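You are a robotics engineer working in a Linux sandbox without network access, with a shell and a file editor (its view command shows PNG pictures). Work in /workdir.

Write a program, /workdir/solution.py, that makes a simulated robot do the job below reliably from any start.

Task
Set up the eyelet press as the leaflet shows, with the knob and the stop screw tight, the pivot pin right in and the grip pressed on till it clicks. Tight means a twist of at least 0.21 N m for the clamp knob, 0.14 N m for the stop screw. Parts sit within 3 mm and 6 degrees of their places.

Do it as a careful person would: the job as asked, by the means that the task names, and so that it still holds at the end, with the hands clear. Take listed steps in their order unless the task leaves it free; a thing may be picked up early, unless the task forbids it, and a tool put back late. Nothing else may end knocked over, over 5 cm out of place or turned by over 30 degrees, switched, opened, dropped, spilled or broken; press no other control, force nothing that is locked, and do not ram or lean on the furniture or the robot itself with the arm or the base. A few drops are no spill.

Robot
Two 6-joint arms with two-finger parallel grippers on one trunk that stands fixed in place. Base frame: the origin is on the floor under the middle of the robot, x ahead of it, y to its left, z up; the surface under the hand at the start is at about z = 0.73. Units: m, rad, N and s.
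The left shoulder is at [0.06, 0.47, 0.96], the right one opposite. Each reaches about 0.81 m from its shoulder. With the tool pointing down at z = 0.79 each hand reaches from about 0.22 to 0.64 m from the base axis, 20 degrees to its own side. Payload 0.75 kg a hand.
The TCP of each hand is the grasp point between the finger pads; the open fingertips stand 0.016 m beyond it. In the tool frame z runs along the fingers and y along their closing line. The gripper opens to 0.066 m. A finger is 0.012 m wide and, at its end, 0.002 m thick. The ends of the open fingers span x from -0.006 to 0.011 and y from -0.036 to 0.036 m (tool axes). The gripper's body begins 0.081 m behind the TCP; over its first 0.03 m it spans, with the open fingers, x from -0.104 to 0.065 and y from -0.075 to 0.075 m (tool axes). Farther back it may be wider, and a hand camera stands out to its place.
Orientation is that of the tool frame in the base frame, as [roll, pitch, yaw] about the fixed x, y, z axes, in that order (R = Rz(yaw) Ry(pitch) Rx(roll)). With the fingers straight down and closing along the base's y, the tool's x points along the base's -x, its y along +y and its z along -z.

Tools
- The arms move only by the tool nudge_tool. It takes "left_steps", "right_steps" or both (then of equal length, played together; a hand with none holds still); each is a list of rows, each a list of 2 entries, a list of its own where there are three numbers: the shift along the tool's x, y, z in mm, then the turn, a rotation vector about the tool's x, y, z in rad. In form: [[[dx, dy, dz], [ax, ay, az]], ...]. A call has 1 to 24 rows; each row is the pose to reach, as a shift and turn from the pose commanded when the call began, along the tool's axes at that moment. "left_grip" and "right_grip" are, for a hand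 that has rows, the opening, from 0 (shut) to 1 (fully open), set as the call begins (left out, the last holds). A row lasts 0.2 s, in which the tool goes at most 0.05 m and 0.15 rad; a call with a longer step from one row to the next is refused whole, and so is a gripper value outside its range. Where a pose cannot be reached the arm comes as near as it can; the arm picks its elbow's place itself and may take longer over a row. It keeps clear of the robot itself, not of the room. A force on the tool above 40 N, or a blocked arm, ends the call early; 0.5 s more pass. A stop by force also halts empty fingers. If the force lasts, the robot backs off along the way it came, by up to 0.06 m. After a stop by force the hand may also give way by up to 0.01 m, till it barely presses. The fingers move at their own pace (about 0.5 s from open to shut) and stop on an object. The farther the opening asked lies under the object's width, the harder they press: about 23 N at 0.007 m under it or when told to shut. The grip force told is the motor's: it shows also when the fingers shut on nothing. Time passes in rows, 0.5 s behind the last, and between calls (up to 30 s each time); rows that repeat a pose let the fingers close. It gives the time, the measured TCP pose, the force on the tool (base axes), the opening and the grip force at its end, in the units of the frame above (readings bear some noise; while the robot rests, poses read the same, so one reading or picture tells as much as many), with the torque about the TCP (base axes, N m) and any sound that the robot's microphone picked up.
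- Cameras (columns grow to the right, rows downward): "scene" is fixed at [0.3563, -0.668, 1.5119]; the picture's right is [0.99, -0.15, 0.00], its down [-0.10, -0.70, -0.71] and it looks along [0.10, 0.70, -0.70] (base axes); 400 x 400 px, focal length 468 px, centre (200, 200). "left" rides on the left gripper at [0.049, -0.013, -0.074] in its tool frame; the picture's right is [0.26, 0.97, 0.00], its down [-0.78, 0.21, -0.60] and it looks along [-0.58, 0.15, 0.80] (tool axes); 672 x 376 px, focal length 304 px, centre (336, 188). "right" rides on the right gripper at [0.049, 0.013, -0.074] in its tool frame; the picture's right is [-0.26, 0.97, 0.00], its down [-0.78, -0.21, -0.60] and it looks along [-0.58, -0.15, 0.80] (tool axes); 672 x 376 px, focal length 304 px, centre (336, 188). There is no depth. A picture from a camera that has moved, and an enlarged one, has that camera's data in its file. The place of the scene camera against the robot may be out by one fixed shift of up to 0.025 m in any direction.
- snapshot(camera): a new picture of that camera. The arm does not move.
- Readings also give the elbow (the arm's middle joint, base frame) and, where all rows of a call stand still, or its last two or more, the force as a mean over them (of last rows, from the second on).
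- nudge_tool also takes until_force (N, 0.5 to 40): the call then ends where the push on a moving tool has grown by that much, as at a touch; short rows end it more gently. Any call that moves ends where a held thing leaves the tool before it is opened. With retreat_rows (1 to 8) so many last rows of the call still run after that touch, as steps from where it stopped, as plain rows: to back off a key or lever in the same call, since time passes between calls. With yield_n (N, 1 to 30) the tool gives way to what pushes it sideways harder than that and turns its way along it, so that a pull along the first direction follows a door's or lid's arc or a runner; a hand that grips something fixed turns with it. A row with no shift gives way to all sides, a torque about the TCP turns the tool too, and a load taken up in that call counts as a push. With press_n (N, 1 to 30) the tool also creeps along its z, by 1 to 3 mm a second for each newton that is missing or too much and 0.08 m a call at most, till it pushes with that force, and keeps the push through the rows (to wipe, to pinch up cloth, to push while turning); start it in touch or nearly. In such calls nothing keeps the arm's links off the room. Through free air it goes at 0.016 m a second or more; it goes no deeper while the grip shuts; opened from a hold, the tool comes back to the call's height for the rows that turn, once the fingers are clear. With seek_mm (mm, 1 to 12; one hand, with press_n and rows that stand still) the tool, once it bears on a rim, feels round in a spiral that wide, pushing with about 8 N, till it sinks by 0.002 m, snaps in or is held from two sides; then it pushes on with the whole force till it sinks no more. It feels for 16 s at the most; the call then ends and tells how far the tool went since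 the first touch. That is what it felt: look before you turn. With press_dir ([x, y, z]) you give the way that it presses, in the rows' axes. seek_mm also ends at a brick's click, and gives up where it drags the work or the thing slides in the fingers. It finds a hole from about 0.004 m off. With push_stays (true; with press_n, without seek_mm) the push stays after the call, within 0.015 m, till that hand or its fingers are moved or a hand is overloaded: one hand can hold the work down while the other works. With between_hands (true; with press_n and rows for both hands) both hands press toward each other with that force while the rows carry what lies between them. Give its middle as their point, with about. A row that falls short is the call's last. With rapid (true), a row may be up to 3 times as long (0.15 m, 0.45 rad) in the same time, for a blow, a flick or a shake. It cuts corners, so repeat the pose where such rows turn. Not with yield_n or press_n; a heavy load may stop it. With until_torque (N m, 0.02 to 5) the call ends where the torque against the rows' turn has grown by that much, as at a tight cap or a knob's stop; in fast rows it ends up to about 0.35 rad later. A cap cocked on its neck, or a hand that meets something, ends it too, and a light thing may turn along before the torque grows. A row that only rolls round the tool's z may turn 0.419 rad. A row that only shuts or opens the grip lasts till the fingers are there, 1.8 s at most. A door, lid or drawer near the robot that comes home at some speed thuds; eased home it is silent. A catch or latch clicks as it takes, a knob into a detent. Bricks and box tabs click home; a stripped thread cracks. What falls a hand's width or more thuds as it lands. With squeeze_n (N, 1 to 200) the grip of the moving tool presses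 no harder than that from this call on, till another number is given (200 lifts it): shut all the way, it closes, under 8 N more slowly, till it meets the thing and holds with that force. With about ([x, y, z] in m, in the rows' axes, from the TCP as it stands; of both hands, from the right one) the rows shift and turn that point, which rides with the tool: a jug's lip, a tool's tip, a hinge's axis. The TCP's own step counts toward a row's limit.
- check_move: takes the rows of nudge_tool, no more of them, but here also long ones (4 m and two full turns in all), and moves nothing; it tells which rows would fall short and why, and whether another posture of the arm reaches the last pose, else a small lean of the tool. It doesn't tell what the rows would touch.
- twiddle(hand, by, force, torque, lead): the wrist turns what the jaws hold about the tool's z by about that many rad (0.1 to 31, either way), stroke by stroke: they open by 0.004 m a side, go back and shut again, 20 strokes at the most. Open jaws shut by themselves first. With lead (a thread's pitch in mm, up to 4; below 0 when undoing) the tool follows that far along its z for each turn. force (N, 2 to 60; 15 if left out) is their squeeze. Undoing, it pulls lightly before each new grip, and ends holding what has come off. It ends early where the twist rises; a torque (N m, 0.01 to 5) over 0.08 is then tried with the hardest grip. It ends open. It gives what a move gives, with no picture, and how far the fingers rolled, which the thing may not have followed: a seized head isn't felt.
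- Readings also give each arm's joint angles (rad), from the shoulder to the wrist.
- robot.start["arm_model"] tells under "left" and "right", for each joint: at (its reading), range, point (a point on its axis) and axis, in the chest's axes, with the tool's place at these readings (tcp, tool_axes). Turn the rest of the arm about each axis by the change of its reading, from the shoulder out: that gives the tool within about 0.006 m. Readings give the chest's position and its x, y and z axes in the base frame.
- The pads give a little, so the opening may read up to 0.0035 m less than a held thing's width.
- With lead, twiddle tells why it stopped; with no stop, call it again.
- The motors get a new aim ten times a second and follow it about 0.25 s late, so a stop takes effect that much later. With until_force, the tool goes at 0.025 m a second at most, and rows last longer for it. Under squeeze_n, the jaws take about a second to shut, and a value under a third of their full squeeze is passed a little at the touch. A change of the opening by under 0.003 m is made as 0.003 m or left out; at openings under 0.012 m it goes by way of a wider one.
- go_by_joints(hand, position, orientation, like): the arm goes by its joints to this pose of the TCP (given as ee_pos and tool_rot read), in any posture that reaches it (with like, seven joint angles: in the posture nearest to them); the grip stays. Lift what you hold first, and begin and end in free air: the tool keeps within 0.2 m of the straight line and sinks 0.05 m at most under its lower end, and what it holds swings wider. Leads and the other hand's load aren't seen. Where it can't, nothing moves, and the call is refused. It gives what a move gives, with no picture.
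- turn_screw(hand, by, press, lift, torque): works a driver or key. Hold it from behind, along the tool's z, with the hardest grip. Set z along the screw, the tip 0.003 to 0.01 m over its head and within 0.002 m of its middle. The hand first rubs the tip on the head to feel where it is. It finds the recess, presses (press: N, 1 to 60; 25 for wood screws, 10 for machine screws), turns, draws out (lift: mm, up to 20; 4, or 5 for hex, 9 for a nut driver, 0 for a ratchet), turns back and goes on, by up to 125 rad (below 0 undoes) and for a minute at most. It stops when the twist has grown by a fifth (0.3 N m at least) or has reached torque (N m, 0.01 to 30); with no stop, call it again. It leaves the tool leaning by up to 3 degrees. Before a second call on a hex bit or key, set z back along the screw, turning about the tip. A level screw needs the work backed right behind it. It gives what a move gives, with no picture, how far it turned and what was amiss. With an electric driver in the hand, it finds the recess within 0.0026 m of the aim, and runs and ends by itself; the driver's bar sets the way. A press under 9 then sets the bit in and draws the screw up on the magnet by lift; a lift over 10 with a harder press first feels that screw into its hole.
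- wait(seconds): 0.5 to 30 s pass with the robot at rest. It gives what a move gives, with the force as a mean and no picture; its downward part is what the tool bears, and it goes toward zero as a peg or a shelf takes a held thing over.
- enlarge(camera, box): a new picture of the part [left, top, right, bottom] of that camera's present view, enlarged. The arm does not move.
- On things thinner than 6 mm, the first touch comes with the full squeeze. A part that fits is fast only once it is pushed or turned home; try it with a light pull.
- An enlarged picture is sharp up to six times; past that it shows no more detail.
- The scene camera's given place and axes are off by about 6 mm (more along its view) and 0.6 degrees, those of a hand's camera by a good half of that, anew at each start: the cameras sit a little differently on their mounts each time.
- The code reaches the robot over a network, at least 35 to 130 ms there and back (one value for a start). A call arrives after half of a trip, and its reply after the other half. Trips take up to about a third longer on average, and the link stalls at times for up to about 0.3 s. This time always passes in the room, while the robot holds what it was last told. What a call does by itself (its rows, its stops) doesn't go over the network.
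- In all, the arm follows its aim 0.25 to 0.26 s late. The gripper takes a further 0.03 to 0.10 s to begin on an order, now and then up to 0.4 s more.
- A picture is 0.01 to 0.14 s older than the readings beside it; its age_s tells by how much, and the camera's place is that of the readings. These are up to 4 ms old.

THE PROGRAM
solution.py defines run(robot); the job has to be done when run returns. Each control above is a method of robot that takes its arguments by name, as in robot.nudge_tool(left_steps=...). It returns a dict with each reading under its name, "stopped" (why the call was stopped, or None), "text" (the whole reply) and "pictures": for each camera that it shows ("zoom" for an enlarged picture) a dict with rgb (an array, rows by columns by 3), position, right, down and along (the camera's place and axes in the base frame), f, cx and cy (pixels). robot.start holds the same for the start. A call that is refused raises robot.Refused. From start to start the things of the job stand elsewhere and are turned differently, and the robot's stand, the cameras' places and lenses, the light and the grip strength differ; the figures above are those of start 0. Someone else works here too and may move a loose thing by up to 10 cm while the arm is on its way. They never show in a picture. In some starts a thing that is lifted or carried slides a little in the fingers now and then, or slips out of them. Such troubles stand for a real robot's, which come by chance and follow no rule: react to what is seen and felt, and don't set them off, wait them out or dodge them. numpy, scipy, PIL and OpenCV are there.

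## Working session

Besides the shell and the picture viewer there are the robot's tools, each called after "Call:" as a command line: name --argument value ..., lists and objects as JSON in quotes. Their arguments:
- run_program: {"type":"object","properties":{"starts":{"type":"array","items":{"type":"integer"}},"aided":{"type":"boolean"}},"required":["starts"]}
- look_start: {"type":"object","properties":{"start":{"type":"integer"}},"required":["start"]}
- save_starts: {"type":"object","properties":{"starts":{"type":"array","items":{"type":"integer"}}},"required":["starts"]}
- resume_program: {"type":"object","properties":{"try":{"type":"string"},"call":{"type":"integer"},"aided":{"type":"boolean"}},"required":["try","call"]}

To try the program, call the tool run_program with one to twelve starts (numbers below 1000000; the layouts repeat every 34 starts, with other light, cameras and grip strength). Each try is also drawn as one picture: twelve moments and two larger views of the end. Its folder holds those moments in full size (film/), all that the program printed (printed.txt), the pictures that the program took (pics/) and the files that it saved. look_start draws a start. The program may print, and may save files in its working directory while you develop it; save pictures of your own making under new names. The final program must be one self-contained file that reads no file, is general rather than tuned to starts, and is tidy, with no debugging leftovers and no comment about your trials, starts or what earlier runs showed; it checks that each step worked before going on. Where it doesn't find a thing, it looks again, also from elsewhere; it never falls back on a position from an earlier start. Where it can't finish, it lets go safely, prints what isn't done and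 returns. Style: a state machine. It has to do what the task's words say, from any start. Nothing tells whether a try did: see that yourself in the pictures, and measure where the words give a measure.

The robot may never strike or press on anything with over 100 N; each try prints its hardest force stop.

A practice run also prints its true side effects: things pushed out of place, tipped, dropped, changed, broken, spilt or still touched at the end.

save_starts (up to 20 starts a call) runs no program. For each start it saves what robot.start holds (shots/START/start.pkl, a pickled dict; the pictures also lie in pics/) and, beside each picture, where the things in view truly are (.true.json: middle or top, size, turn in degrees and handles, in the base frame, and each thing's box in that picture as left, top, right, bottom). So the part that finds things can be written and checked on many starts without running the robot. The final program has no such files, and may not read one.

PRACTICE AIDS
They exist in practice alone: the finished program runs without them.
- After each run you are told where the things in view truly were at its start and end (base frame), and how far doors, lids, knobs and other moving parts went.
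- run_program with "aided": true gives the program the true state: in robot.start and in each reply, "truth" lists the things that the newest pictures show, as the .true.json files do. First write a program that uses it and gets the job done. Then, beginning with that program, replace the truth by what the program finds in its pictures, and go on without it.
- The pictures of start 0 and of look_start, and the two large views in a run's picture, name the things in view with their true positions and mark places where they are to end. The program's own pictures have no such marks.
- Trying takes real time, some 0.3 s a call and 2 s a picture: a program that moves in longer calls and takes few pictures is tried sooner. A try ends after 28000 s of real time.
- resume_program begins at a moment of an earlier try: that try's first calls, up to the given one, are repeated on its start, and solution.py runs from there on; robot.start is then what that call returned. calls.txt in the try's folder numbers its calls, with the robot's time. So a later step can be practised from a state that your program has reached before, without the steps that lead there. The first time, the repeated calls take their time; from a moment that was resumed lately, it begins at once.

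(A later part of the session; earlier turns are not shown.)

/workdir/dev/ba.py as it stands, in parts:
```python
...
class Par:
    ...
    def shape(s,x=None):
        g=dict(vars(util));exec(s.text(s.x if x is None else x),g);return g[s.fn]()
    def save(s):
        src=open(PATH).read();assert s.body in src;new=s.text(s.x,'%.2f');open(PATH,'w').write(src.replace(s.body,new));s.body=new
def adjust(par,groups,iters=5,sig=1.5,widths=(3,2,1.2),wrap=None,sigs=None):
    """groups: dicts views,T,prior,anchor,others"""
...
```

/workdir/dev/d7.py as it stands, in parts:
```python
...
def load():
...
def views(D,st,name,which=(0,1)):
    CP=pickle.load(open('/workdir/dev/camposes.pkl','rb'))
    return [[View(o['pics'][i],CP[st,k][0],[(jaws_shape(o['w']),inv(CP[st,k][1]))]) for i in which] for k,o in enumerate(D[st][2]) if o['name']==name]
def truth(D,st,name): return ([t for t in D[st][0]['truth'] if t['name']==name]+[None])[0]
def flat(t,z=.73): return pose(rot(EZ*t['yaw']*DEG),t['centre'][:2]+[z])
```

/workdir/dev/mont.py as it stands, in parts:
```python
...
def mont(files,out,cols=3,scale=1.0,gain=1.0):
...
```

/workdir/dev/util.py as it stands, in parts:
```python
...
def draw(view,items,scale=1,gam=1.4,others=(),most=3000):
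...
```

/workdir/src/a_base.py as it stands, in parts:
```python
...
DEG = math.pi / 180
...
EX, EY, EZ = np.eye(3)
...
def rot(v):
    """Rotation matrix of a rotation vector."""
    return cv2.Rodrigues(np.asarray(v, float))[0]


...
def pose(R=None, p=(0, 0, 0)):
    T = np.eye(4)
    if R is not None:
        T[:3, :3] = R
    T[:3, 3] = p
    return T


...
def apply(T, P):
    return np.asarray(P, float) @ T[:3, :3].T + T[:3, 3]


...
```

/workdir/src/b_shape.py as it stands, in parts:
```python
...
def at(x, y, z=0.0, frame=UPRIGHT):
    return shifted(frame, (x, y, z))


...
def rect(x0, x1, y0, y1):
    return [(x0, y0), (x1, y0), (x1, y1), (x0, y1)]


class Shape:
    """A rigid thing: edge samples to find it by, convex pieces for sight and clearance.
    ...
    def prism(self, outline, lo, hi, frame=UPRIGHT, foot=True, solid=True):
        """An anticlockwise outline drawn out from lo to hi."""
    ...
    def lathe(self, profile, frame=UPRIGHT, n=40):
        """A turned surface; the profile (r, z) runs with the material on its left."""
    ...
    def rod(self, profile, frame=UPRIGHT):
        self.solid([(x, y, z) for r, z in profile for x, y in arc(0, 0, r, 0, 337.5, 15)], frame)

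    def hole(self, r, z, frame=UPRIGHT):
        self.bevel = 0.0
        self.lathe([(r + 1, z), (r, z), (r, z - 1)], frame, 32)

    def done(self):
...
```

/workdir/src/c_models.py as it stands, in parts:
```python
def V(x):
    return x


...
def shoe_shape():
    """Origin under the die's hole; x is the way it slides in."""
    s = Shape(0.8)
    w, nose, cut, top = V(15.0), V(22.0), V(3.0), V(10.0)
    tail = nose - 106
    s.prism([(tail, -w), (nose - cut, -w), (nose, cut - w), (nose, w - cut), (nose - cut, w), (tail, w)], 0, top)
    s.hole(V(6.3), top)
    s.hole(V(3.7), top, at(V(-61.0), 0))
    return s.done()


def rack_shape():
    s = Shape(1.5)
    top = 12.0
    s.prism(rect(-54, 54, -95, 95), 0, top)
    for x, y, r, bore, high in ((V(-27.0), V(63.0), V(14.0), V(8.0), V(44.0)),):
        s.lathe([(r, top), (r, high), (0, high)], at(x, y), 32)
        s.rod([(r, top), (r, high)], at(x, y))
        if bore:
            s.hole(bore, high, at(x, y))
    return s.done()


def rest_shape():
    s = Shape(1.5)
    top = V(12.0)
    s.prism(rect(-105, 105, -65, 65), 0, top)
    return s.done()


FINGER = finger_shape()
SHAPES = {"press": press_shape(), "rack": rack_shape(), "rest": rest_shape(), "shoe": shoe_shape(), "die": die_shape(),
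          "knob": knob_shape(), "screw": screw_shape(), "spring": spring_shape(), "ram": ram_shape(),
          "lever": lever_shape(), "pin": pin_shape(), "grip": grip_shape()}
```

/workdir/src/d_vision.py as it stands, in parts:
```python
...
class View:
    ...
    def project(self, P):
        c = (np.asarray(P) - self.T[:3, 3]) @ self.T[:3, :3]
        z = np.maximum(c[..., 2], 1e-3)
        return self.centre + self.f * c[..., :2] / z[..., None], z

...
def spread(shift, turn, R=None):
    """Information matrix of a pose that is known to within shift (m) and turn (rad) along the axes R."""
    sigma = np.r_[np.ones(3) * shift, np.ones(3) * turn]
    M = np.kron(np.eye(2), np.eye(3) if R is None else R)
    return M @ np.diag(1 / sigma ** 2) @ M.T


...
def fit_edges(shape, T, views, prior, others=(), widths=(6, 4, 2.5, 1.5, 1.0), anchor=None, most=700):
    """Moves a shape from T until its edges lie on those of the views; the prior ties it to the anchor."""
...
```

```bash
cd /workdir && for f in util ba d7 t4 f2 f3 f4 f5 k1 k2 lay v9; do echo "## $f"; cat dev/$f.py; done; ls runs pics; ls runs/007_start3 | head
```

```text
## util
import os;os.environ["OMP_NUM_THREADS"]=os.environ["OPENBLAS_NUM_THREADS"]="1"
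import pickle,sys,glob,os,time,numpy as np,cv2
sys.path.insert(0,'/workdir/dev')
from mont import mont
for _f in sorted(glob.glob('/workdir/src/*.py')): exec(compile(open(_f).read(),_f,'exec'))
np.set_printoptions(precision=2,suppress=True,linewidth=170)
def reading(r,h):
    return pose(Rotation.from_euler('xyz',r[h+'_tool_rot']).as_matrix(), r[h+'_ee_pos'])
def campose(p): return pose(Rotation.from_matrix(np.c_[p['right'],p['down'],p['along']]).as_matrix(),p['position'])
def ortho(p,T,o,a,b,ra,rb,s=4,gam=1.5,grid=10):
    A,B=np.meshgrid(np.arange(ra[0],ra[1],np.sign(ra[1]-ra[0])/s),np.arange(rb[0],rb[1],np.sign(rb[1]-rb[0])/s))
    c=apply(T,(np.array(o)+A[...,None]*a+B[...,None]*b)*MM)
    im=cv2.remap(p['rgb'],(p['cx']-.5+p['f']*c[...,0]/c[...,2]).astype('f'),(p['cy']-.5+p['f']*c[...,1]/c[...,2]).astype('f'),cv2.INTER_CUBIC)
    im=(255*(im/255.)**(1/gam)).astype(np.uint8)
    for u in range(-300,300,grid):
        for v in range(-300,300,grid):
            q=(int((u-ra[0])*s*np.sign(ra[1]-ra[0])),int((v-rb[0])*s*np.sign(rb[1]-rb[0])))
            cv2.circle(im,q,1,(255,255,0),-1)
            if v==0: cv2.putText(im,str(u),(q[0]-8,10),0,.3,(255,0,0))
            if u==0: cv2.putText(im,str(v),(0,q[1]+3),0,.3,(255,0,0))
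    return im
def draw(view,items,scale=1,gam=1.4,others=(),most=3000):
    im=(255*(view.rgb/255.)**(1/gam)).astype(np.uint8)
    im=cv2.resize(im,None,fx=scale,fy=scale,interpolation=cv2.INTER_CUBIC)
    cols=[(255,255,0),(0,255,0),(255,0,255),(0,255,255),(255,0,0),(255,255,255)]
    for k,(shape,T) in enumerate(items):
        i=view.samples(shape,T,others,most)
        uv=(view.project(apply(T,shape.P[i]))[0]+.5)*scale-.5
        for u,v in np.rint(uv).astype(int): im[v,u]=cols[k%6]
    return im
def vortho(view,T,*a,**k):
    return ortho(dict(rgb=view.rgb,f=view.f,cx=view.centre[0]+.5,cy=view.centre[1]+.5),inv(view.T)@T,*a,**k)
## ba
# bundle adjustment of V(...) numbers in one shape function
import re,util
from util import *
PATH='/workdir/src/c_models.py'
class Par:
    def __init__(s,fn):
        s.fn=fn;src=open(PATH).read();a=src.index('def '+fn+'(');b=src.index('\n\n\n',a)
        s.body=src[a:b];s.x=np.array([float(v) for v in re.findall(r'V\((-?[\d.]+)\)',s.body)]);s.x0=s.x.copy()
    def text(s,x,fmt='%.6f'):
        it=iter(x);return re.sub(r'V\((-?[\d.]+)\)',lambda m:'V('+(lambda v:(fmt if abs(v)>.5 or fmt=='%.6f' else '%.4f')%v)(next(it))+')',s.body)
    def shape(s,x=None):
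        g=dict(vars(util));exec(s.text(s.x if x is None else x),g);return g[s.fn]()
    def save(s):
        src=open(PATH).read();assert s.body in src;new=s.text(s.x,'%.2f');open(PATH,'w').write(src.replace(s.body,new));s.body=new
def adjust(par,groups,iters=5,sig=1.5,widths=(3,2,1.2),wrap=None,sigs=None):
    """groups: dicts views,T,prior,anchor,others"""
    for it in range(iters):
        S=par.shape();n=len(par.x);dP=[]
        for k in range(n):
            P=par.shape(par.x+1e-3*np.eye(n)[k]).P
            if P.shape!=S.P.shape: P=2*S.P-par.shape(par.x-1e-3*np.eye(n)[k]).P
            dP.append((P-S.P)/1e-3)
        dP=np.array(dP);sg=np.ones(n)*sig if sigs is None else sigs
        H=np.diag(1/sg**2);b=(par.x0-par.x)/sg**2;sup=[];rms=[]
        for g in groups:
            Sg,dg=(S,dP) if wrap is None else wrap(S,dP,g)
            f=fit_edges(Sg,g['T'],g['views'],g['prior'],g.get('others',()),widths,g.get('anchor'))
            g['T']=f.T;g['fit']=f
            if f.support<g.get('need',0.25): continue
            sup.append(f.support);Js=[];o=[];w=[]
            for view,i,off,wt,J in f.matches:
                Js.append(np.c_[J,np.einsum('nk,pnk->np',J[:,:3]@f.T[:3,:3],dg[:,i])]);o.append(off);w.append(wt)
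            J=np.vstack(Js);o=np.concatenate(o);w=np.concatenate(w)/max(1,f.count/80)/widths[-1]**2
            rms.append(np.sqrt((w*o*o).sum()/w.sum()))
            A=J.T@(J*w[:,None]);c=J.T@(o*w);A[:6,:6]+=g['prior']
            if g.get('anchor') is not None: c[:6]+=g['prior']@np.concatenate(gap(f.T,g['anchor']))
            K=A[6:,:6]@np.linalg.inv(A[:6,:6]);H+=A[6:,6:]-K@A[:6,6:];b+=c[6:]-K@c[:6]
        par.x=par.x+np.linalg.solve(H,b)*1.3
        if it in(0,iters-1): print(par.fn,it,len(sup),'support %.3f rms %.2f'%(np.mean(sup),np.mean(rms)))
    print(' '.join('%.1f>%.2f'%(a,b) for a,b in zip(par.x0,par.x)))
def jaws_wrap(S,dP,g):
    util.FINGER=S
    return util.jaws_shape(g['w']),np.concatenate([dP,dP*[1,-1,1]],1)
## d7
from ba import *
def load():
    D={}
    for st in (3,9,10,14):
        s,TP,out=pickle.load(open(f'/workdir/runs/007_start{st}/data.pkl','rb'))
        for o in out:
            for p in o['pics']: p['rgb']=cv2.imdecode(p['rgb'],1)
            o['st']=st;o['w']=o['r'][o['h']+'_grip_width'];o['E']=reading(o['r'],o['h']);o['q']=inverse(o['h'],o['E'],o['cmd'])
        D[st]=(s,TP,out)
    return D
def views(D,st,name,which=(0,1)):
    CP=pickle.load(open('/workdir/dev/camposes.pkl','rb'))
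    return [[View(o['pics'][i],CP[st,k][0],[(jaws_shape(o['w']),inv(CP[st,k][1]))]) for i in which] for k,o in enumerate(D[st][2]) if o['name']==name]
def truth(D,st,name): return ([t for t in D[st][0]['truth'] if t['name']==name]+[None])[0]
def flat(t,z=.73): return pose(rot(EZ*t['yaw']*DEG),t['centre'][:2]+[z])
## t4
import time, os, pickle
def reading(r,h):
    return pose(Rotation.from_euler('xyz',r[h+'_tool_rot']).as_matrix(), r[h+'_ee_pos'])
def run(robot):
    st=int(os.getcwd().split('start')[-1]);s=robot.start;rng=np.random.default_rng(st)
    px,py,pa={9:(391.7,-54.9,2.1),10:(443.3,172.9,33.1),14:(440.6,-47.5,3.3),3:(450.5,-18.2,-3.3)}[st]
    TP=pose(rot(EZ*pa*DEG),(px*MM,py*MM,.73));tr={t['name']:t for t in s['truth']}
    def P(n,z=.73): return pose(rot(EZ*tr[n]['yaw']*DEG),tr[n]['centre'][:2]+[z])
    L=Shape();L.slab([(0,90),(280,250),(280,500),(0,500)],-800,800,ALONG_Y);L.done()
    obs=[(SHAPES['press'],TP),(SHAPES['rack'],P('tooling rack')),(SHAPES['ram'],P('press ram',.742)),(SHAPES['rest'],P('lever rest',.76)),(L,TP)]
    B=Shape();B.slab(rect(0,900,-900,900),0,20);obs.append((B.done(),pose(None,(0,0,.73))))
    park=np.array([-0.5,-0.5,2.0,0,1.6,0]);out=[];cmd={}
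    for h in HANDS:
        T=forward(h,park);cmd[h]=park
        r=robot.go_by_joints(hand=h,position=list(T[:3,3]),orientation=list(Rotation.from_matrix(T[:3,:3]).as_euler('xyz')))
    def follow(h,path,g):
        qs=[];a=cmd[h]
        for b in path:
            n=1
            while True:
                Ts=[forward(h,a+(b-a)*i/n) for i in range(n+1)]
                if all(norm(gap(x,y)[0])<.045 and norm(gap(x,y)[1])<.13 for x,y in zip(Ts,Ts[1:])): break
                n+=1
            qs+=[a+(b-a)*i/n for i in range(1,n+1)];a=b
        while qs:
            C=inv(forward(h,cmd[h]));part,qs=qs[:20],qs[20:]
            rows=[[list((C@forward(h,q))[:3,3]*1000),list(rotvec((C@forward(h,q))[:3,:3]))] for q in part]
            r=robot.nudge_tool(**{h+'_steps':rows,h+'_grip':g});cmd[h]=part[-1]
            if r['stopped'] or 'short' in r['text']: print(r['stopped'],r['text'][-200:])
        return r
    t0=time.time()
    for h in HANDS:
        jobs=[('press',apply(TP,np.array([[0,20,70],[-30,0,20],[0,0,125],[0,44,160]][k%4])*MM),(.22,.36) if k%4==0 else (.13,.22)) for k in range(20)]
        for n,t in tr.items():
            if (t['centre'][1]>0.03)==(h=='left') and 'leaflet' not in n:
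                big=max(t['size'])>.1
                jobs+=[(n,np.array(t['centre']),(.16,.27) if big else (.12,.2))]*(4 if 'rack' in n or 'rest' in n else 3)
        for name,X,dd in jobs:
            g=float(rng.choice([1,1,.7,.45]));sp=Space(h,obs,.066)
            for k in range(3000):
                R=tool_axes(heading(X-SHOULDER[h])+rng.uniform(-1.5,1.5),rng.uniform(-.6,1.3))@rot(EZ*rng.normal()*.5)
                C=CAMERA[h];T=pose(R,X-R@(C[:3,3]+rng.uniform(*dd)*unit(C[:3,:3]@[0,-.2,1])))
                q=inverse(h,T)
                if comfortable(q) and sp.room(q)>.035:
                    path=sp.route(cmd[h],q,.03)
                    if path is not None: break
            else: continue
            prev=cmd[h] if len(path)==1 else path[-2]
            r=follow(h,path,g)
            a=robot.snapshot(camera=h)['pictures'][h]
            b=robot.enlarge(camera=h,box=[202,52,470,202])['pictures']['zoom']
            out.append(dict(h=h,name=name,r=r,cmd=q,prev=prev,pics=[a,b]))
        follow(h,Space(h,obs,.066).route(cmd[h],park,.03),1)
    print(len(out),time.time()-t0)
    for o in out:
        for p in o['pics']: p['rgb']=cv2.imencode('.jpg',p['rgb'],[1,98,cv2.IMWRITE_JPEG_SAMPLING_FACTOR,cv2.IMWRITE_JPEG_SAMPLING_FACTOR_444])[1]
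    pickle.dump((s,TP,out),open('data.pkl','wb'))
## f2
from d7 import *
import itertools
src=open(PATH).read()
if 'offset' not in src:
    src=src.replace("toe * (end - z), z])","offset + toe * (end - z), z])").replace("    bx, bz, br =","    offset = V(0.0)\n    bx, bz, br =");open(PATH,'w').write(src)
D=load();G=[]
for st in D:
    for h in HANDS:
        os_=[o for o in D[st][2] if o['h']==h]
        vs=[View(o['pics'][0],CAMERA[h]) for o in os_ if o['w']>.06][:4];J=jaws_shape(.0659)
        fs=[fit_edges(J,pose(None,np.array(d)*MM),vs[:2],spread(.003,.004),widths=(12,7,4,2),anchor=np.eye(4),most=200) for d in itertools.product((-3,3),repeat=3)]
        f=max(fs,key=lambda f:f.support)
        for w in (.066,.0462,.0297):
            oo=[o for o in os_ if abs(o['w']-w)<.0006][:5]
            if oo: G.append(dict(views=[View(o['pics'][0],CAMERA[h]) for o in oo],T=f.T,anchor=np.eye(4),prior=spread(.005,.006),w=np.mean([o['w'] for o in oo]),key=(st,h)))
p=Par('finger_shape');sg=np.ones(len(p.x))*3;sg[0]=.05
adjust(p,G,8,widths=(3,1.5,1),wrap=jaws_wrap,sigs=sg);p.save()
M={}
for g in G:
    print(g['key'],round(g['w'],4),g['T'][:3,3]*1000,rotvec(g['T'][:3,:3])/DEG,round(g['fit'].support,2))
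    M.setdefault(g['key'],inv(g['T'])@CAMERA[g['key'][1]])
pickle.dump(M,open('dev/mounts.pkl','wb'))
## f3
from d7 import *
D=load();M=pickle.load(open('dev/mounts.pkl','rb'));S=SHAPES['press'];G=[]
for st in D:
    s,TP,out=D[st]
    for k,o in enumerate(out):
        if o['name']!='press': continue
        C=M[st,o['h']];scr=[(jaws_shape(o['w']),inv(C))];best=None
        vs=[View(p,np.eye(4),scr) for p in o['pics']];v=vs[0]
        T0=inv(o['E']@C)@TP;c=[]
        for roll in (-5,-2.5,0,2.5,5):
          for dz in (-.012,0,.012):
            T=shifted(turned(T0,EZ*roll*DEG,np.zeros(3)),EZ*dz);sc,sh,n=v.slide(S,T,45,blur=2.5,most=200)
            c.append((sc,turned(T,swing(unit(v.rays([336,130])),unit(v.rays([336,130]+sh))),np.zeros(3))))
        c.sort(key=lambda x:-x[0])
        f=max((fit_edges(S,T,[v],spread(.02,.08),widths=(8,6,4,3,2,1.5,1),most=400) for _,T in c[:4]),key=lambda f:f.support)
        v._maps=v._blurred=None
        G.append(dict(views=vs,T=f.T,prior=spread(.02,.08),key=(st,k),need=.45))
p=Par('press_shape');adjust(p,G,6);p.save()
print(np.array([g['fit'].support for g in G]))
pickle.dump({g['key']:(g['T'],g['fit'].info,g['fit'].support) for g in G},open('dev/pressfits.pkl','wb'))
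# radial residual / zoom offset
for vi in (0,1):
    A=[];B=[];W=[]
    for g in G:
        if g['fit'].support<.5: continue
        for view,i,off,wt,J in g['fit'].matches:
            if view is not g['views'][vi]: continue
            uv,n,z=view.normals(apply(g['T'],S.P[i%len(S.P)]),S.D[i%len(S.P)]@g['T'][:3,:3].T)
            A.append(n);B.append(off);W.append(wt)
    A=np.vstack(A);B=np.concatenate(B);W=np.concatenate(W);print(np.linalg.lstsq(A*W[:,None],B*W)[0])
S=p.shape();mont([draw(G[k]['views'][1],[(S,G[k]['T'])],1.2) for k in (1,2,3,46)],'pics/m.png',2)
## f4
from d7 import *
D=load();M=pickle.load(open('dev/mounts.pkl','rb'));F=pickle.load(open('dev/pressfits.pkl','rb'));G=[]
for (st,k),(T,_,sup) in F.items():
    if sup<.55: continue
    o=D[st][2][k];scr=[(jaws_shape(o['w']),inv(M[st,o['h']]))]
    G.append(dict(views=[View(p,np.eye(4),scr) for p in o['pics']],T=T,prior=spread(.02,.08),key=(st,k),need=.45))
p=Par('press_shape');adjust(p,G,6,widths=(2,1.2,1));p.save()
pickle.dump({g['key']:(g['T'],g['fit'].info,g['fit'].support) for g in G},open('dev/pressfits.pkl','wb'))
## f5
from d7 import *
D=load();M=pickle.load(open('dev/mounts.pkl','rb'));F=pickle.load(open('dev/pressfits.pkl','rb'));CP={}
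for st in D:
    c=Calibration();s=''
    for h in HANDS: c.mount[h]=M[st,h];c.mount_seen[h]=(M[st,h],spread(.0003,.004))
    for k,o in enumerate(D[st][2]):
        o['qc']=inverse(o['h'],campose(o['pics'][1])@inv(CAMERA[o['h']]))
        if (st,k) in F:
            T,I,_=F[st,k];C=c.tool(o['h'],o['qc'])@c.mount[o['h']];R=np.kron(np.eye(2),C[:3,:3])
            if c.press is not None: s+='%.1f '%(norm(apply(C@T,[0,0,.06])-apply(c.press,[0,0,.06]))*1000)
            c.add(o['h'],o['qc'],C,Fit(C@T,R@I@R.T))
    print(s,c.press[:3,3]*1000)
    for k,o in enumerate(D[st][2]): CP[st,k]=(c.tool(o['h'],o['qc'])@c.mount[o['h']],c.mount[o['h']])
    CP[st]=c.press
pickle.dump(CP,open('dev/camposes.pkl','wb'))
## k1
from d7 import *
D=load();M=pickle.load(open('dev/mounts.pkl','rb'));F=pickle.load(open('dev/pressfits.pkl','rb'))
def grav(h,q):
    P,A,T=joint_frames(h,q)
    ms=[(1,.8,P[1]+.7*(P[2]-P[1])),(2,.75,P[2]+.5*(P[4]-P[2])),(4,.12,P[4]+.045*T[:3,2]),(5,.7,apply(T,[-.012,0,-.11]))]
    t=np.zeros(6)
    for j,m,c in ms: t[:j+1]+=(np.cross(c-P[:j+1],-9.81*m*EZ)*A[:j+1]).sum(1)
    return t
for st in D:
  for h in HANDS:
    O=[(D[st][2][k],)+v for (s_,k),v in F.items() if s_==st and D[st][2][k]['h']==h]
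    for mode in ('off','flex','flex+lash','flex+lash+cam'):
        qs=[inverse(h,campose(o['pics'][0])@inv(CAMERA[h])) if 'cam' in mode else o['q'] for o,*_ in O]
        gs=[grav(h,q) for q in qs]
        def res(x,raw=False):
            TP=nudged(D[st][1],x[:6]);r=[]
            for (o,T,I,_),q,g in zip(O,qs,gs):
                qq=q+x[6:12]
                if 'flex' in mode: qq=qq+x[12:18]*g
                if 'lash' in mode: qq=qq+x[24:30]*np.sign(o['cmd']-o['prev'])+x[30:36]*np.tanh(g/.03)
                P=inv(forward(h,qq)@nudged(M[st,h],x[18:24]))@TP
                Tm=T.copy();Tm[:3,3]*=1+x[36]
                e=np.concatenate(gap(inv(P)@inv(M[st,h]),inv(Tm)@inv(M[st,h])))
                r.append(e*[1000,1000,1000,57,57,57] if raw else e/np.array([.0007]*3+[.003]*3))
            if raw: return np.array(r)
            return np.r_[np.concatenate(r),x[:6]/[.05,.05,.01,.01,.01,.1],x[6:12]/.05,x[12:18]/.03,x[18:21]/.002,x[21:24]/.01,x[24:36]/.01,x[36]/.01]
        o=least_squares(res,np.zeros(37),method='lm');x=o.x*1000
        print(st,h,len(O),mode,res(o.x,True).std(0))
        if mode=='flex+lash': print('   TP',x[:6].round(),'off',x[6:12].round(),'flex',x[13:18].round(1),'\n   cam',x[18:24].round(1),'dir',x[24:30].round(1),'sg',x[31:36].round(1),'sc',x[36].round(1))
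## k2
exec(open('dev/k1.py').read().split('for st in D')[0])
for st in D:
  for h in HANDS:
    O=[(D[st][2][k],)+v for (s_,k),v in F.items() if s_==st and D[st][2][k]['h']==h]
    for mode in ('off','sin','flex'):
        qs=[inverse(h,campose(o['pics'][1])@inv(CAMERA[h])) for o,*_ in O]
        gs=[grav(h,q) for q in qs]
        def res(x,raw=False):
            TP=nudged(D[st][1],x[:6]);r=[]
            for (o,T,I,_),q,g in zip(O,qs,gs):
                qq=q+x[6:12]
                if 'flex' in mode: qq=qq+x[12:18]*g+x[24:30]*np.tanh(g/.02)+x[30:36]*np.sign(o['cmd']-o['prev'])
                if 'sin' in mode: qq=qq+x[24:30]*np.sin(q)+x[30:36]*np.cos(q)
                P=inv(forward(h,qq)@nudged(M[st,h],x[18:24]))@TP
                e=np.concatenate(gap(inv(P)@inv(M[st,h]),inv(T)@inv(M[st,h])))
                r.append(e*[1000,1000,1000,57,57,57] if raw else e/np.array([.0004]*3+[.002]*3))
            if raw: return np.array(r)
            return np.r_[np.concatenate(r),x[:6]/[.05,.05,.003,.003,.003,.1],x[6:12]/.05,x[12:18]/.03,x[18:21]/.001,x[21:24]/.004,x[24:36]/.01]
        o=least_squares(res,np.zeros(36),loss='soft_l1',f_scale=2);x=o.x*1000
        R=res(o.x,True)
        print(st,h,mode,np.median(abs(R),0)*1.48,x[24:36].round(1) if mode=='sin' else (x[:12].round() if mode=='off' else ''))
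        if mode=='off' and h=='left' and st in(9,14): print(np.linalg.norm(R[:,:3],axis=1).round(1),np.linalg.norm(R[:,3:],axis=1).round(1))
# friction bands
for st in D:
  for h in HANDS:
    O=[o for o in D[st][2] if o['h']==h];s=''
    Q=np.array([inverse(h,campose(o['pics'][1])@inv(CAMERA[h])) for o in O])
    dq=np.array([o['q']-o['cmd'] for o in O])*1000;g=np.array([grav(h,o['q']) for o in O]);d=np.array([o['cmd']-o['prev'] for o in O])
    for j in range(6):
        m=(abs(d[:,j])>.05)&(abs(dq).max(1)<80);sg=-np.sign(d[m,j]);A=np.c_[np.ones(m.sum()),g[m,j],sg,sg*abs(g[m,j])]
        c=np.linalg.solve(A.T@A+np.diag([0,.1,0,.1]),A.T@dq[m,j]);s+=' '.join('%.1f'%v for v in c)+' (%.1f) | '%np.std(A@c-dq[m,j])
    print(st,h[0],s)
print(np.std(Q-np.array([o['q'] for o in O]),0)*1000,abs(g).mean(0))
## lay
import json,pickle,numpy as np
T={}
for i in range(20):
    d={}
    for c in ('scene','left','right'):
        for t in json.load(open(f'shots/{i}/pics/000_{c}.true.json'))['things']:
            d[t['name']]=t
    T[i]=d
names=sorted({n for d in T.values() for n in d})
for n in names:
    print(n, {tuple(d[n]['size']) for d in T.values() if n in d})
    if n in('press lever','pivot pin','lever grip','press ram'): continue
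    print('  '+' | '.join(f"{i}:{d[n]['centre'][0]*1000:.0f},{d[n]['centre'][1]*1000:.0f},{d[n]['centre'][2]*1000:.0f} y{d[n]['yaw']:.0f} t{d[n]['tilt']}" for i,d in T.items() if n in d))
for i in range(20):
    s=pickle.load(open(f'shots/{i}/start.pkl','rb'))
    p=s['pictures']
    print(i,s['chest position'],s['arm_model']['left']['point'][1],p['scene']['position'],p['scene']['f'],p['left']['f'],p['right']['f'],T[i].get('lever rest',{}).get('foot_top_z'))
## v9
from d7 import *
D=load();ims=[]
for name,S,z in(('tooling rack',SHAPES['rack'],12),('lever rest',SHAPES['rest'],12)):
    c=[]
    for st in D:
        vs=views(D,st,name);f=fit_edges(S,flat(truth(D,st,name)),sum(vs,[]),spread([.003,.003,.0005],[.002,.002,.02]));print(st,f.support,f.T[:3,3]*1000,truth(D,st,name)['centre'])
        for v in vs:
            e=apply(inv(f.T),v[0].T[:3,3]);c.append((len(v[0].samples(S,f.T,most=3000))*norm(e),e,v,f.T))
    c.sort(key=lambda x:-unit(x[1])[2])
    for _,e,v,T in (c[1],c[9]):
        print(e*1000)
        ims.append(vortho(v[0],T,(0,0,z),EX,EY,(-120,120),(80,-80),3.2) if 'rest' in name else vortho(v[0],T,(0,0,z),EY,EX,(-120,120),(-80,80),3.2))
mont(ims,'pics/m.png',2)
pics:
all.png
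m.png

runs:
002_start0
003_start0
004_start1
005_start10
005_start13
005_start14
005_start16
005_start17
005_start3
005_start9
006_start17
007_start10
007_start14
007_start3
007_start9
calls.txt
data.pkl
film
film.png
pics
printed.txt
solution.py
```

View /workdir/start0/pics/000_scene.png

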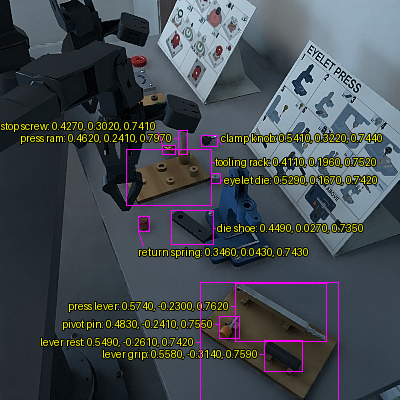

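```bash
cd /workdir && python3 dev/lay.py | head -22 | cut -c1-900; python3 -c "
import json;d=json.load(open('shots/0/pics/000_scene.true.json'));print(d.keys());[print(t) for t in d['things'][:12]]"; ls runs/002_start0/pics runs/003_start0/pics | head -60
```

```text
brake ring {(0.035, 0.036, 0.004)}
  5:242,484,751 y-57 t0
clamp knob {(0.028, 0.028, 0.039)}
  0:541,322,744 y20 t90 | 1:439,298,744 y-92 t90 | 2:624,227,744 y103 t90 | 3:501,147,744 y-78 t90 | 4:532,163,744 y72 t90 | 5:444,174,744 y97 t90 | 6:631,183,744 y-84 t90 | 7:496,22,744 y151 t90 | 8:466,166,744 y113 t90 | 9:356,179,744 y-144 t90 | 10:424,315,744 y55 t90 | 11:533,328,744 y-93 t90 | 12:615,76,744 y-67 t90 | 13:476,268,744 y6 t90 | 14:452,97,744 y5 t90 | 15:437,433,744 y37 t92 | 16:484,314,744 y178 t90 | 17:426,317,744 y51 t90 | 18:457,246,744 y-54 t90 | 19:456,-25,744 y-171 t90
die shoe {(0.03, 0.106, 0.01)}
  0:449,27,735 y37 t0 | 1:272,179,735 y-92 t0 | 2:395,303,735 y63 t0 | 3:293,47,735 y74 t0 | 4:389,113,735 y68 t0 | 5:321,23,735 y86 t0 | 6:403,-24,735 y147 t0 | 7:576,-252,735 y41 t0 | 8:341,-140,735 y31 t0 | 9:238,10,735 y156 t0 | 10:314,106,735 y19 t0 | 11:540,193,735 y-179 t0 | 12:366,250,735 y102 t0 | 13:375,177,735 y56 t0 | 14:557,176,735 y-2 t0 | 15:499,147,735 y-52 t0 | 16:262,138,735 y-110 t0 | 17:242,116,735 y52 t0 | 18:298,113,735 y-150 t0 | 19:505,-129,735 y-143 t0
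eyelet die {(0.022, 0.022, 0.024)}
  0:529,167,742 y111 t0 | 1:334,280,742 y22 t0 | 2:383,-19,742 y-58 t0 | 3:379,384,742 y-167 t0 | 4:439,98,752 y-125 t0 | 5:242,147,742 y111 t0 | 6:435,-24,742 y-4 t156 | 7:306,-28,742 y50 t0 | 8:367,142,742 y-7 t0 | 9:466,291,742 y-6 t0 | 11:374,316,754 y103 t0 | 12:637,32,742 y-174 t0 | 13:334,284,742 y-132 t0 | 14:269,252,754 y91 t0 | 15:391,290,742 y137 t0 | 16:489,120,742 y151 t0 | 17:419,479,742 y-79 t0 | 18:566,295,742 y-76 t0
eyelet press leaflet {(0.42, 0.193, 0.265)}
  10:607,394,863 y-54 t0 | 11:713,87,863 y-79 t0 | 13:680,94,863 y-90 t0 | 17:663,163,863 y-87 t0 | 18:651,-32,863 y-82 t0
lever grip {(0.022, 0.022, 0.064)}
lever rest {(0.21, 0.13, 0.025)}
  0:549,-261,742 y-46 t0 | 1:527,-98,742 y-47 t0 | 2:497,-216,742 y-64 t0 | 3:293,-154,742 y-91 t0 | 4:443,-190,742 y-99 t0 | 5:502,-128,742 y-28 t0 | 6:539,-310,742 y-110 t0 | 7:329,-301,742 y-82 t0 | 9:391,-254,742 y-86 t0 | 10:411,-66,742 y-39 t0 | 11:415,-72,742 y-86 t0 | 13:435,-110,742 y-85 t0 | 14:328,-246,742 y-105 t0 | 15:337,-82,742 y-65 t0 | 16:472,-116,742 y-75 t0 | 17:411,-75,742 y-101 t0 | 18:356,-117,742 y-66 t0 | 19:463,-373,742 y-52 t0
pivot pin {(0.018, 0.018, 0.047)}
press lever {(0.016, 0.012, 0.183)}
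press ram {(0.026, 0.026, 0.11)}
return spring {(0.021, 0.022, 0.026)}
  0:346,43,743 y83 t0 | 1:369,29,743 y145 t0 | 2:363,175,743 y-22 t0 | 3:451,213,740 y-2 t90 | 4:323,257,740 y151 t90 | 5:531,280,743 y86 t0 | 6:390,187,755 y-123 t0 | 7:322,165,743 y-26 t0 | 8:271,296,743 y-27 t0 | 9:336,-70,757 y-78 t0 | 10:383,87,740 y-170 t90 | 11:245,222,743 y-47 t0 | 12:550,238,743 y-116 t0 | 13:296,148,743 y-63 t0 | 14:512,153,743 y-41 t0 | 15:363,343,743 y173 t0 | 16:279,376,740 y98 t90 | 17:240,51,743 y-115 t0 | 18:307,372,743 y60 t0 | 19:236,123,743 y154 t0
rewind button {(0.019, 0.02, 0.009)}
  2:425,488,747 y-79 t0 | 19:293,355,747 y-83 t0
small parts board {(0.11, 0.12, 0.022)}
  5:205,489,741 y-57 t0
dict_keys(['time_s', 'things'])
{'name': 'die shoe', 'centre': [0.449, 0.027, 0.735], 'size': [0.03, 0.106, 0.01], 'yaw': 37.0, 'tilt': 0, 'foot_top_z': [0.73, 0.74], 'box': [171, 210, 213, 244]}
{'name': 'eyelet die', 'centre': [0.529, 0.167, 0.742], 'size': [0.022, 0.022, 0.024], 'yaw': 111.0, 'tilt': 0, 'foot_top_z': [0.73, 0.753], 'box': [211, 173, 220, 183]}
{'name': 'return spring', 'centre': [0.346, 0.043, 0.743], 'size': [0.021, 0.022, 0.026], 'yaw': 83.0, 'tilt': 0, 'foot_top_z': [0.73, 0.756], 'box': [138, 216, 149, 231]}
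{'name': 'press ram', 'centre': [0.462, 0.241, 0.797], 'size': [0.026, 0.026, 0.11], 'yaw': -72.0, 'tilt': 0, 'foot_top_z': [0.742, 0.852], 'box': [178, 130, 187, 154]}
{'name': 'press lever', 'centre': [0.574, -0.23, 0.762], 'size': [0.016, 0.012, 0.183], 'yaw': -171.0, 'tilt': 90, 'foot_top_z': [0.754, 0.77], 'box': [235, 283, 326, 341]}
{'name': 'pivot pin', 'centre': [0.483, -0.241, 0.755], 'size': [0.018, 0.018, 0.047], 'yaw': -46.0, 'tilt': 90, 'foot_top_z': [0.746, 0.764], 'box': [219, 316, 239, 338]}
{'name': 'clamp knob', 'centre': [0.541, 0.322, 0.744], 'size': [0.028, 0.028, 0.039], 'yaw': 20.0, 'tilt': 90, 'foot_top_z': [0.73, 0.758], 'box': [201, 135, 217, 146]}
{'name': 'stop screw', 'centre': [0.427, 0.302, 0.741], 'size': [0.022, 0.022, 0.033], 'yaw': 154.0, 'tilt': 90, 'foot_top_z': [0.73, 0.752], 'box': [162, 145, 175, 154]}
{'name': 'lever grip', 'centre': [0.558, -0.314, 0.759], 'size': [0.022, 0.022, 0.064], 'yaw': -46.0, 'tilt': 89, 'foot_top_z': [0.748, 0.771], 'box': [264, 340, 302, 371]}
{'name': 'tooling rack', 'centre': [0.411, 0.196, 0.752], 'size': [0.108, 0.19, 0.044], 'yaw': -72.0, 'tilt': 0, 'foot_top_z': [0.73, 0.774], 'box': [126, 149, 211, 205]}
{'name': 'lever rest', 'centre': [0.549, -0.261, 0.742], 'size': [0.21, 0.13, 0.025], 'yaw': -46.0, 'tilt': 0, 'foot_top_z': [0.73, 0.755], 'box': [200, 282, 338, 400]}
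runs/003_start0/pics:
000_left.json
000_left.png
000_right.json
000_right.png
000_scene.json
000_scene.png
001_zoom.json
001_zoom.png
002_zoom.json
002_zoom.png
003_zoom.json
003_zoom.png
004_zoom.json
004_zoom.png
005_zoom.json
005_zoom.png
006_zoom.json
006_zoom.png
007_zoom.json
007_zoom.png
008_zoom.json
008_zoom.png
009_zoom.json
009_zoom.png
010_zoom.json
010_zoom.png
011_zoom.json
011_zoom.png
012_zoom.json
012_zoom.pngls: cannot access 'runs/002_start0/pics': No such file or directory
```

```bash
cd /workdir && cat dev/mont.py; cat > dev/v10.py <<'E'
from d7 import *
D=load();ims=[]
for name in ('eyelet die','clamp knob','stop screw','return spring'):
    for st in D:
        vs=views(D,st,name)
        if not vs: ims.append(np.zeros((300,300,3),np.uint8));continue
        v=vs[0][1];uv=v.project(truth(D,st,name)['centre'])[0]
        im=cv2.getRectSubPix(v.rgb,(260,260),tuple(uv));ims.append(cv2.resize((255*(im/255.)**(1/1.5)).astype(np.uint8),(300,300)))
mont(ims,'pics/m.png',4)
E
rm pics/m*.png; python3 dev/v10.py
```

```text
import sys
from PIL import Image
import numpy as np
def mont(files,out,cols=3,scale=1.0,gain=1.0):
    ims=[Image.open(f).convert('RGB') if isinstance(f,str) else Image.fromarray(f) for f in files]
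    w=int(max(i.width for i in ims)*scale);h=int(max(i.height for i in ims)*scale)
    rows=(len(ims)+cols-1)//cols
    W=Image.new('RGB',(w*cols,h*rows))
    for k,i in enumerate(ims):
        i=i.resize((int(i.width*scale),int(i.height*scale)),Image.LANCZOS)
        if gain!=1: i=Image.fromarray((255*(np.asarray(i)/255.)**(1/gain)).astype(np.uint8))
        W.paste(i,(k%cols*w,k//cols*h))
    W.save(out)
if __name__=='__main__':
    out,cols,scale,gain=sys.argv[1],int(sys.argv[2]),float(sys.argv[3]),float(sys.argv[4])
    mont(sys.argv[5:],out,cols,scale,gain)
```

View /workdir/pics/m.png

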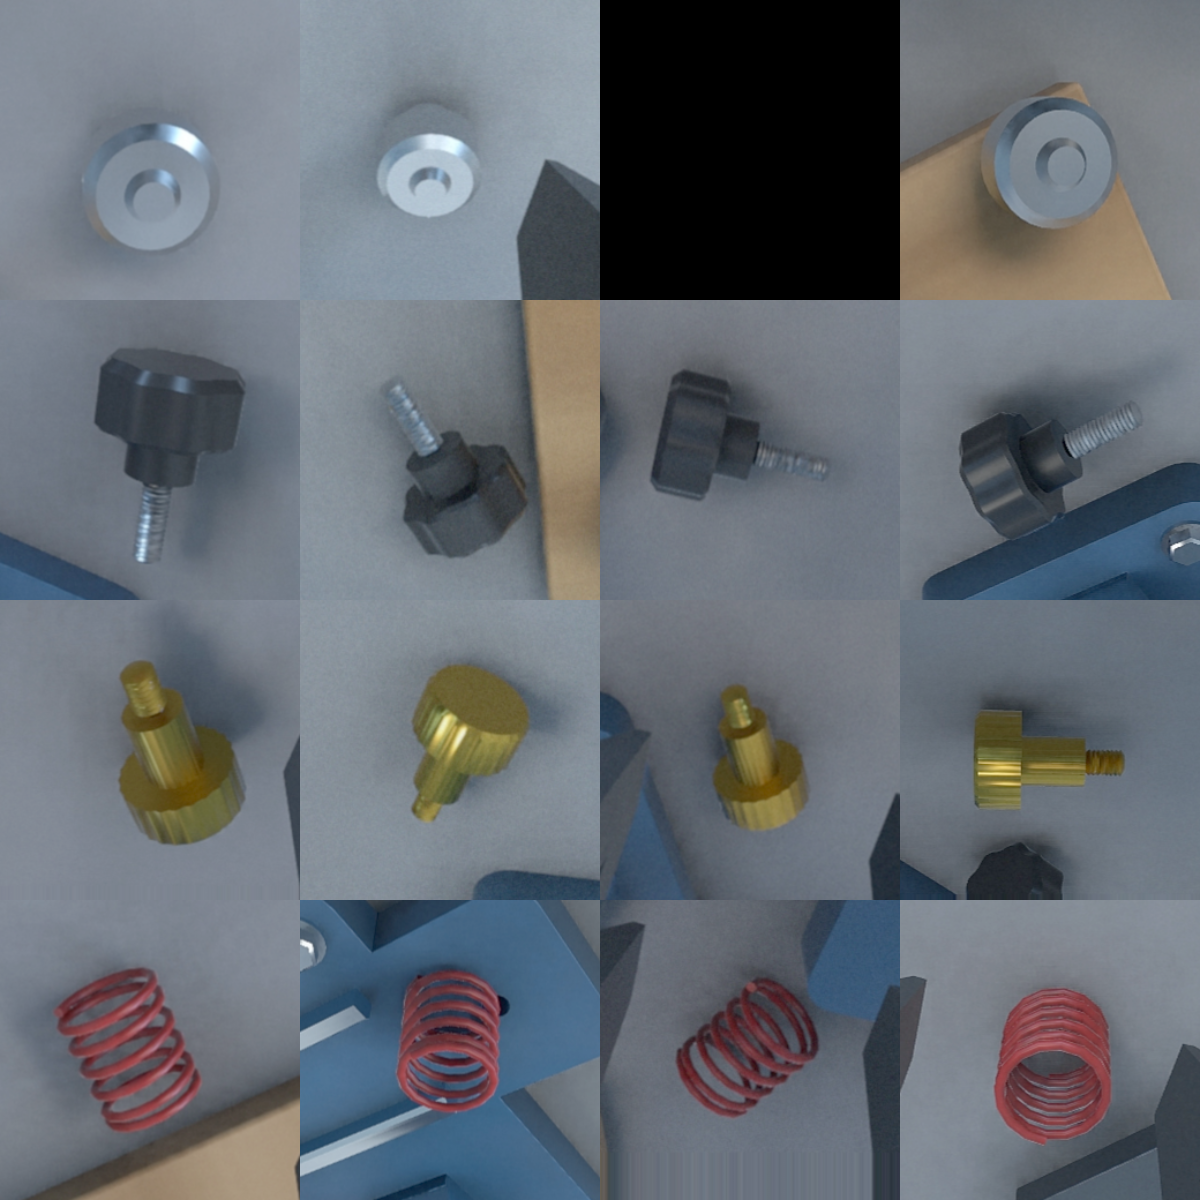

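```bash
cd /workdir && python3 - <<'E'
p='src/c_models.py';s=open(p).read()
a=s.index('def rack_shape');b=s.index('FINGER = finger')
s=s[:a]+'''def rack_shape():
    s = Shape(1.5)
    top = V(12.0)
    s.prism(rect(-54, 54, -95, 95), 0, top)
    for x, y, r, bore, high in ((V(-27.0), V(63.0), V(14.0), V(8.0), V(44.0)), (V(-27.0), V(1.0), V(14.0), V(6.8), V(21.0)),
                                (V(28.0), V(1.0), V(11.0), V(3.7), V(20.0)), (V(28.0), V(63.0), V(11.0), V(3.7), V(32.0)),
                                (V(0.0), V(-60.0), V(7.5), 0, V(20.0))):
        s.lathe([(r + 1, top), (r, top), (r, high), (0, high)], at(x, y), 32)
        s.rod([(r, top), (r, high)], at(x, y))
        if bore:
            s.hole(bore, high, at(x, y))
    return s.done()


def rest_shape():
    s = Shape(1.5)
    top = V(12.0)
    s.prism(rect(-105, 105, -65, 65), 0, top)
    return s.done()


'''+s[b:]
s=s.replace("w, nose, cut, top = V(15.0), V(22.0)","w, nose, cut, top = V(15.0), V(20.5)").replace("at(V(-61.0), 0)","at(V(-60.0), 0)")
open(p,'w').write(s)
E
cat > dev/f6.py <<'E'
from d7 import *
D=load()
N={'die':'eyelet die','knob':'clamp knob','screw':'stop screw','spring':'return spring','ram':'press ram','pin':'pivot pin','grip':'lever grip','lever':'press lever','shoe':'die shoe','rack':'tooling rack','rest':'lever rest'}
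def cands(k,st):
    t=truth(D,st,N[k]);S=SHAPES[k];c=np.array(t['centre'])
    if k in('rack','rest'): return [flat(t)]
    if k=='shoe': Rs=[rot(EZ*(t['yaw']+a)*DEG) for a in(90,-90)]
    elif k in('lever','grip','pin'):
        y=truth(D,st,'lever rest')['yaw']+(90 if k=='pin' else 0);Rs=[rot(EZ*y*DEG)@np.array([[0,0,1.],[0,-1,0],[1,0,0]])]
    elif t['tilt']<20: Rs=[np.eye(3)]
    else: Rs=[rot(EZ*a*DEG)@rot(EY*90*DEG) for a in range(0,360,20)]
    return [pose(R,c-R@S.middle) for R in Rs]
def groups(k):
    G=[];S=SHAPES[k]
    for st in D:
        if truth(D,st,N[k]) is None: continue
        vs=views(D,st,N[k])
        if not vs: continue
        oth=[(SHAPES['rack'],flat(truth(D,st,'tooling rack')))] if k=='ram' else []
        f=max((fit_edges(S,T,[v[0] for v in vs],spread([.003,.003,.001],[.01,.01,.15]),oth,widths=(8,5,3,2,1.5),most=200) for T in cands(k,st)),key=lambda f:f.support)
        for v in vs:
            g=fit_edges(S,f.T,v,spread(.0012,.01),oth,widths=(5,3,2,1))
            G.append(dict(views=v,T=g.T,anchor=f.T,prior=spread(.0008,.008),others=oth,need=.15,st=st))
    return G
if __name__=='__main__':
  ims=[]
  for k in sys.argv[2:]:
    G=groups(k);p=Par(k+'_shape')
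    if len(p.x): adjust(p,G,8,sig=3,widths=(5,3,1.5))
    if sys.argv[1]=='s':p.save()
    S=p.shape()
    for g in [G[int(i)] for i in np.linspace(0,len(G)-1,4)]:
        big=S.radius>.04;v=g['views'][0 if big else 1];uv,z=v.project(apply(g['T'],S.middle));sc=300/(2.1*S.radius*v.f/z)
        im=draw(v,[(S,g['T'])],sc,others=g['others']);ims.append(cv2.getRectSubPix(im,(300,300),tuple(uv*sc)))
  mont(ims,'pics/m.png',4)
E
rm pics/m*.png; time python3 dev/f6.py n die knob screw spring
```

```text
die_shape 0 9 support 0.713 rms 0.64
die_shape 7 9 support 0.743 rms 0.48
6.0>6.14 9.0>9.32 21.0>20.82 19.0>18.61 9.0>9.01 4.2>4.46 3.0>3.17 24.0>23.17
knob_shape 0 12 support 0.563 rms 1.01
knob_shape 7 12 support 0.643 rms 0.81
3.0>2.71 7.0>6.75 13.7>13.58 17.0>17.93 25.0>25.76
screw_shape 0 12 support 0.591 rms 0.97
screw_shape 7 12 support 0.698 rms 0.78
3.0>2.50 6.0>5.24 11.0>10.75 7.0>6.93 23.0>22.95
real	0m18.015s
user	0m17.772s
sys	0m0.252s
```

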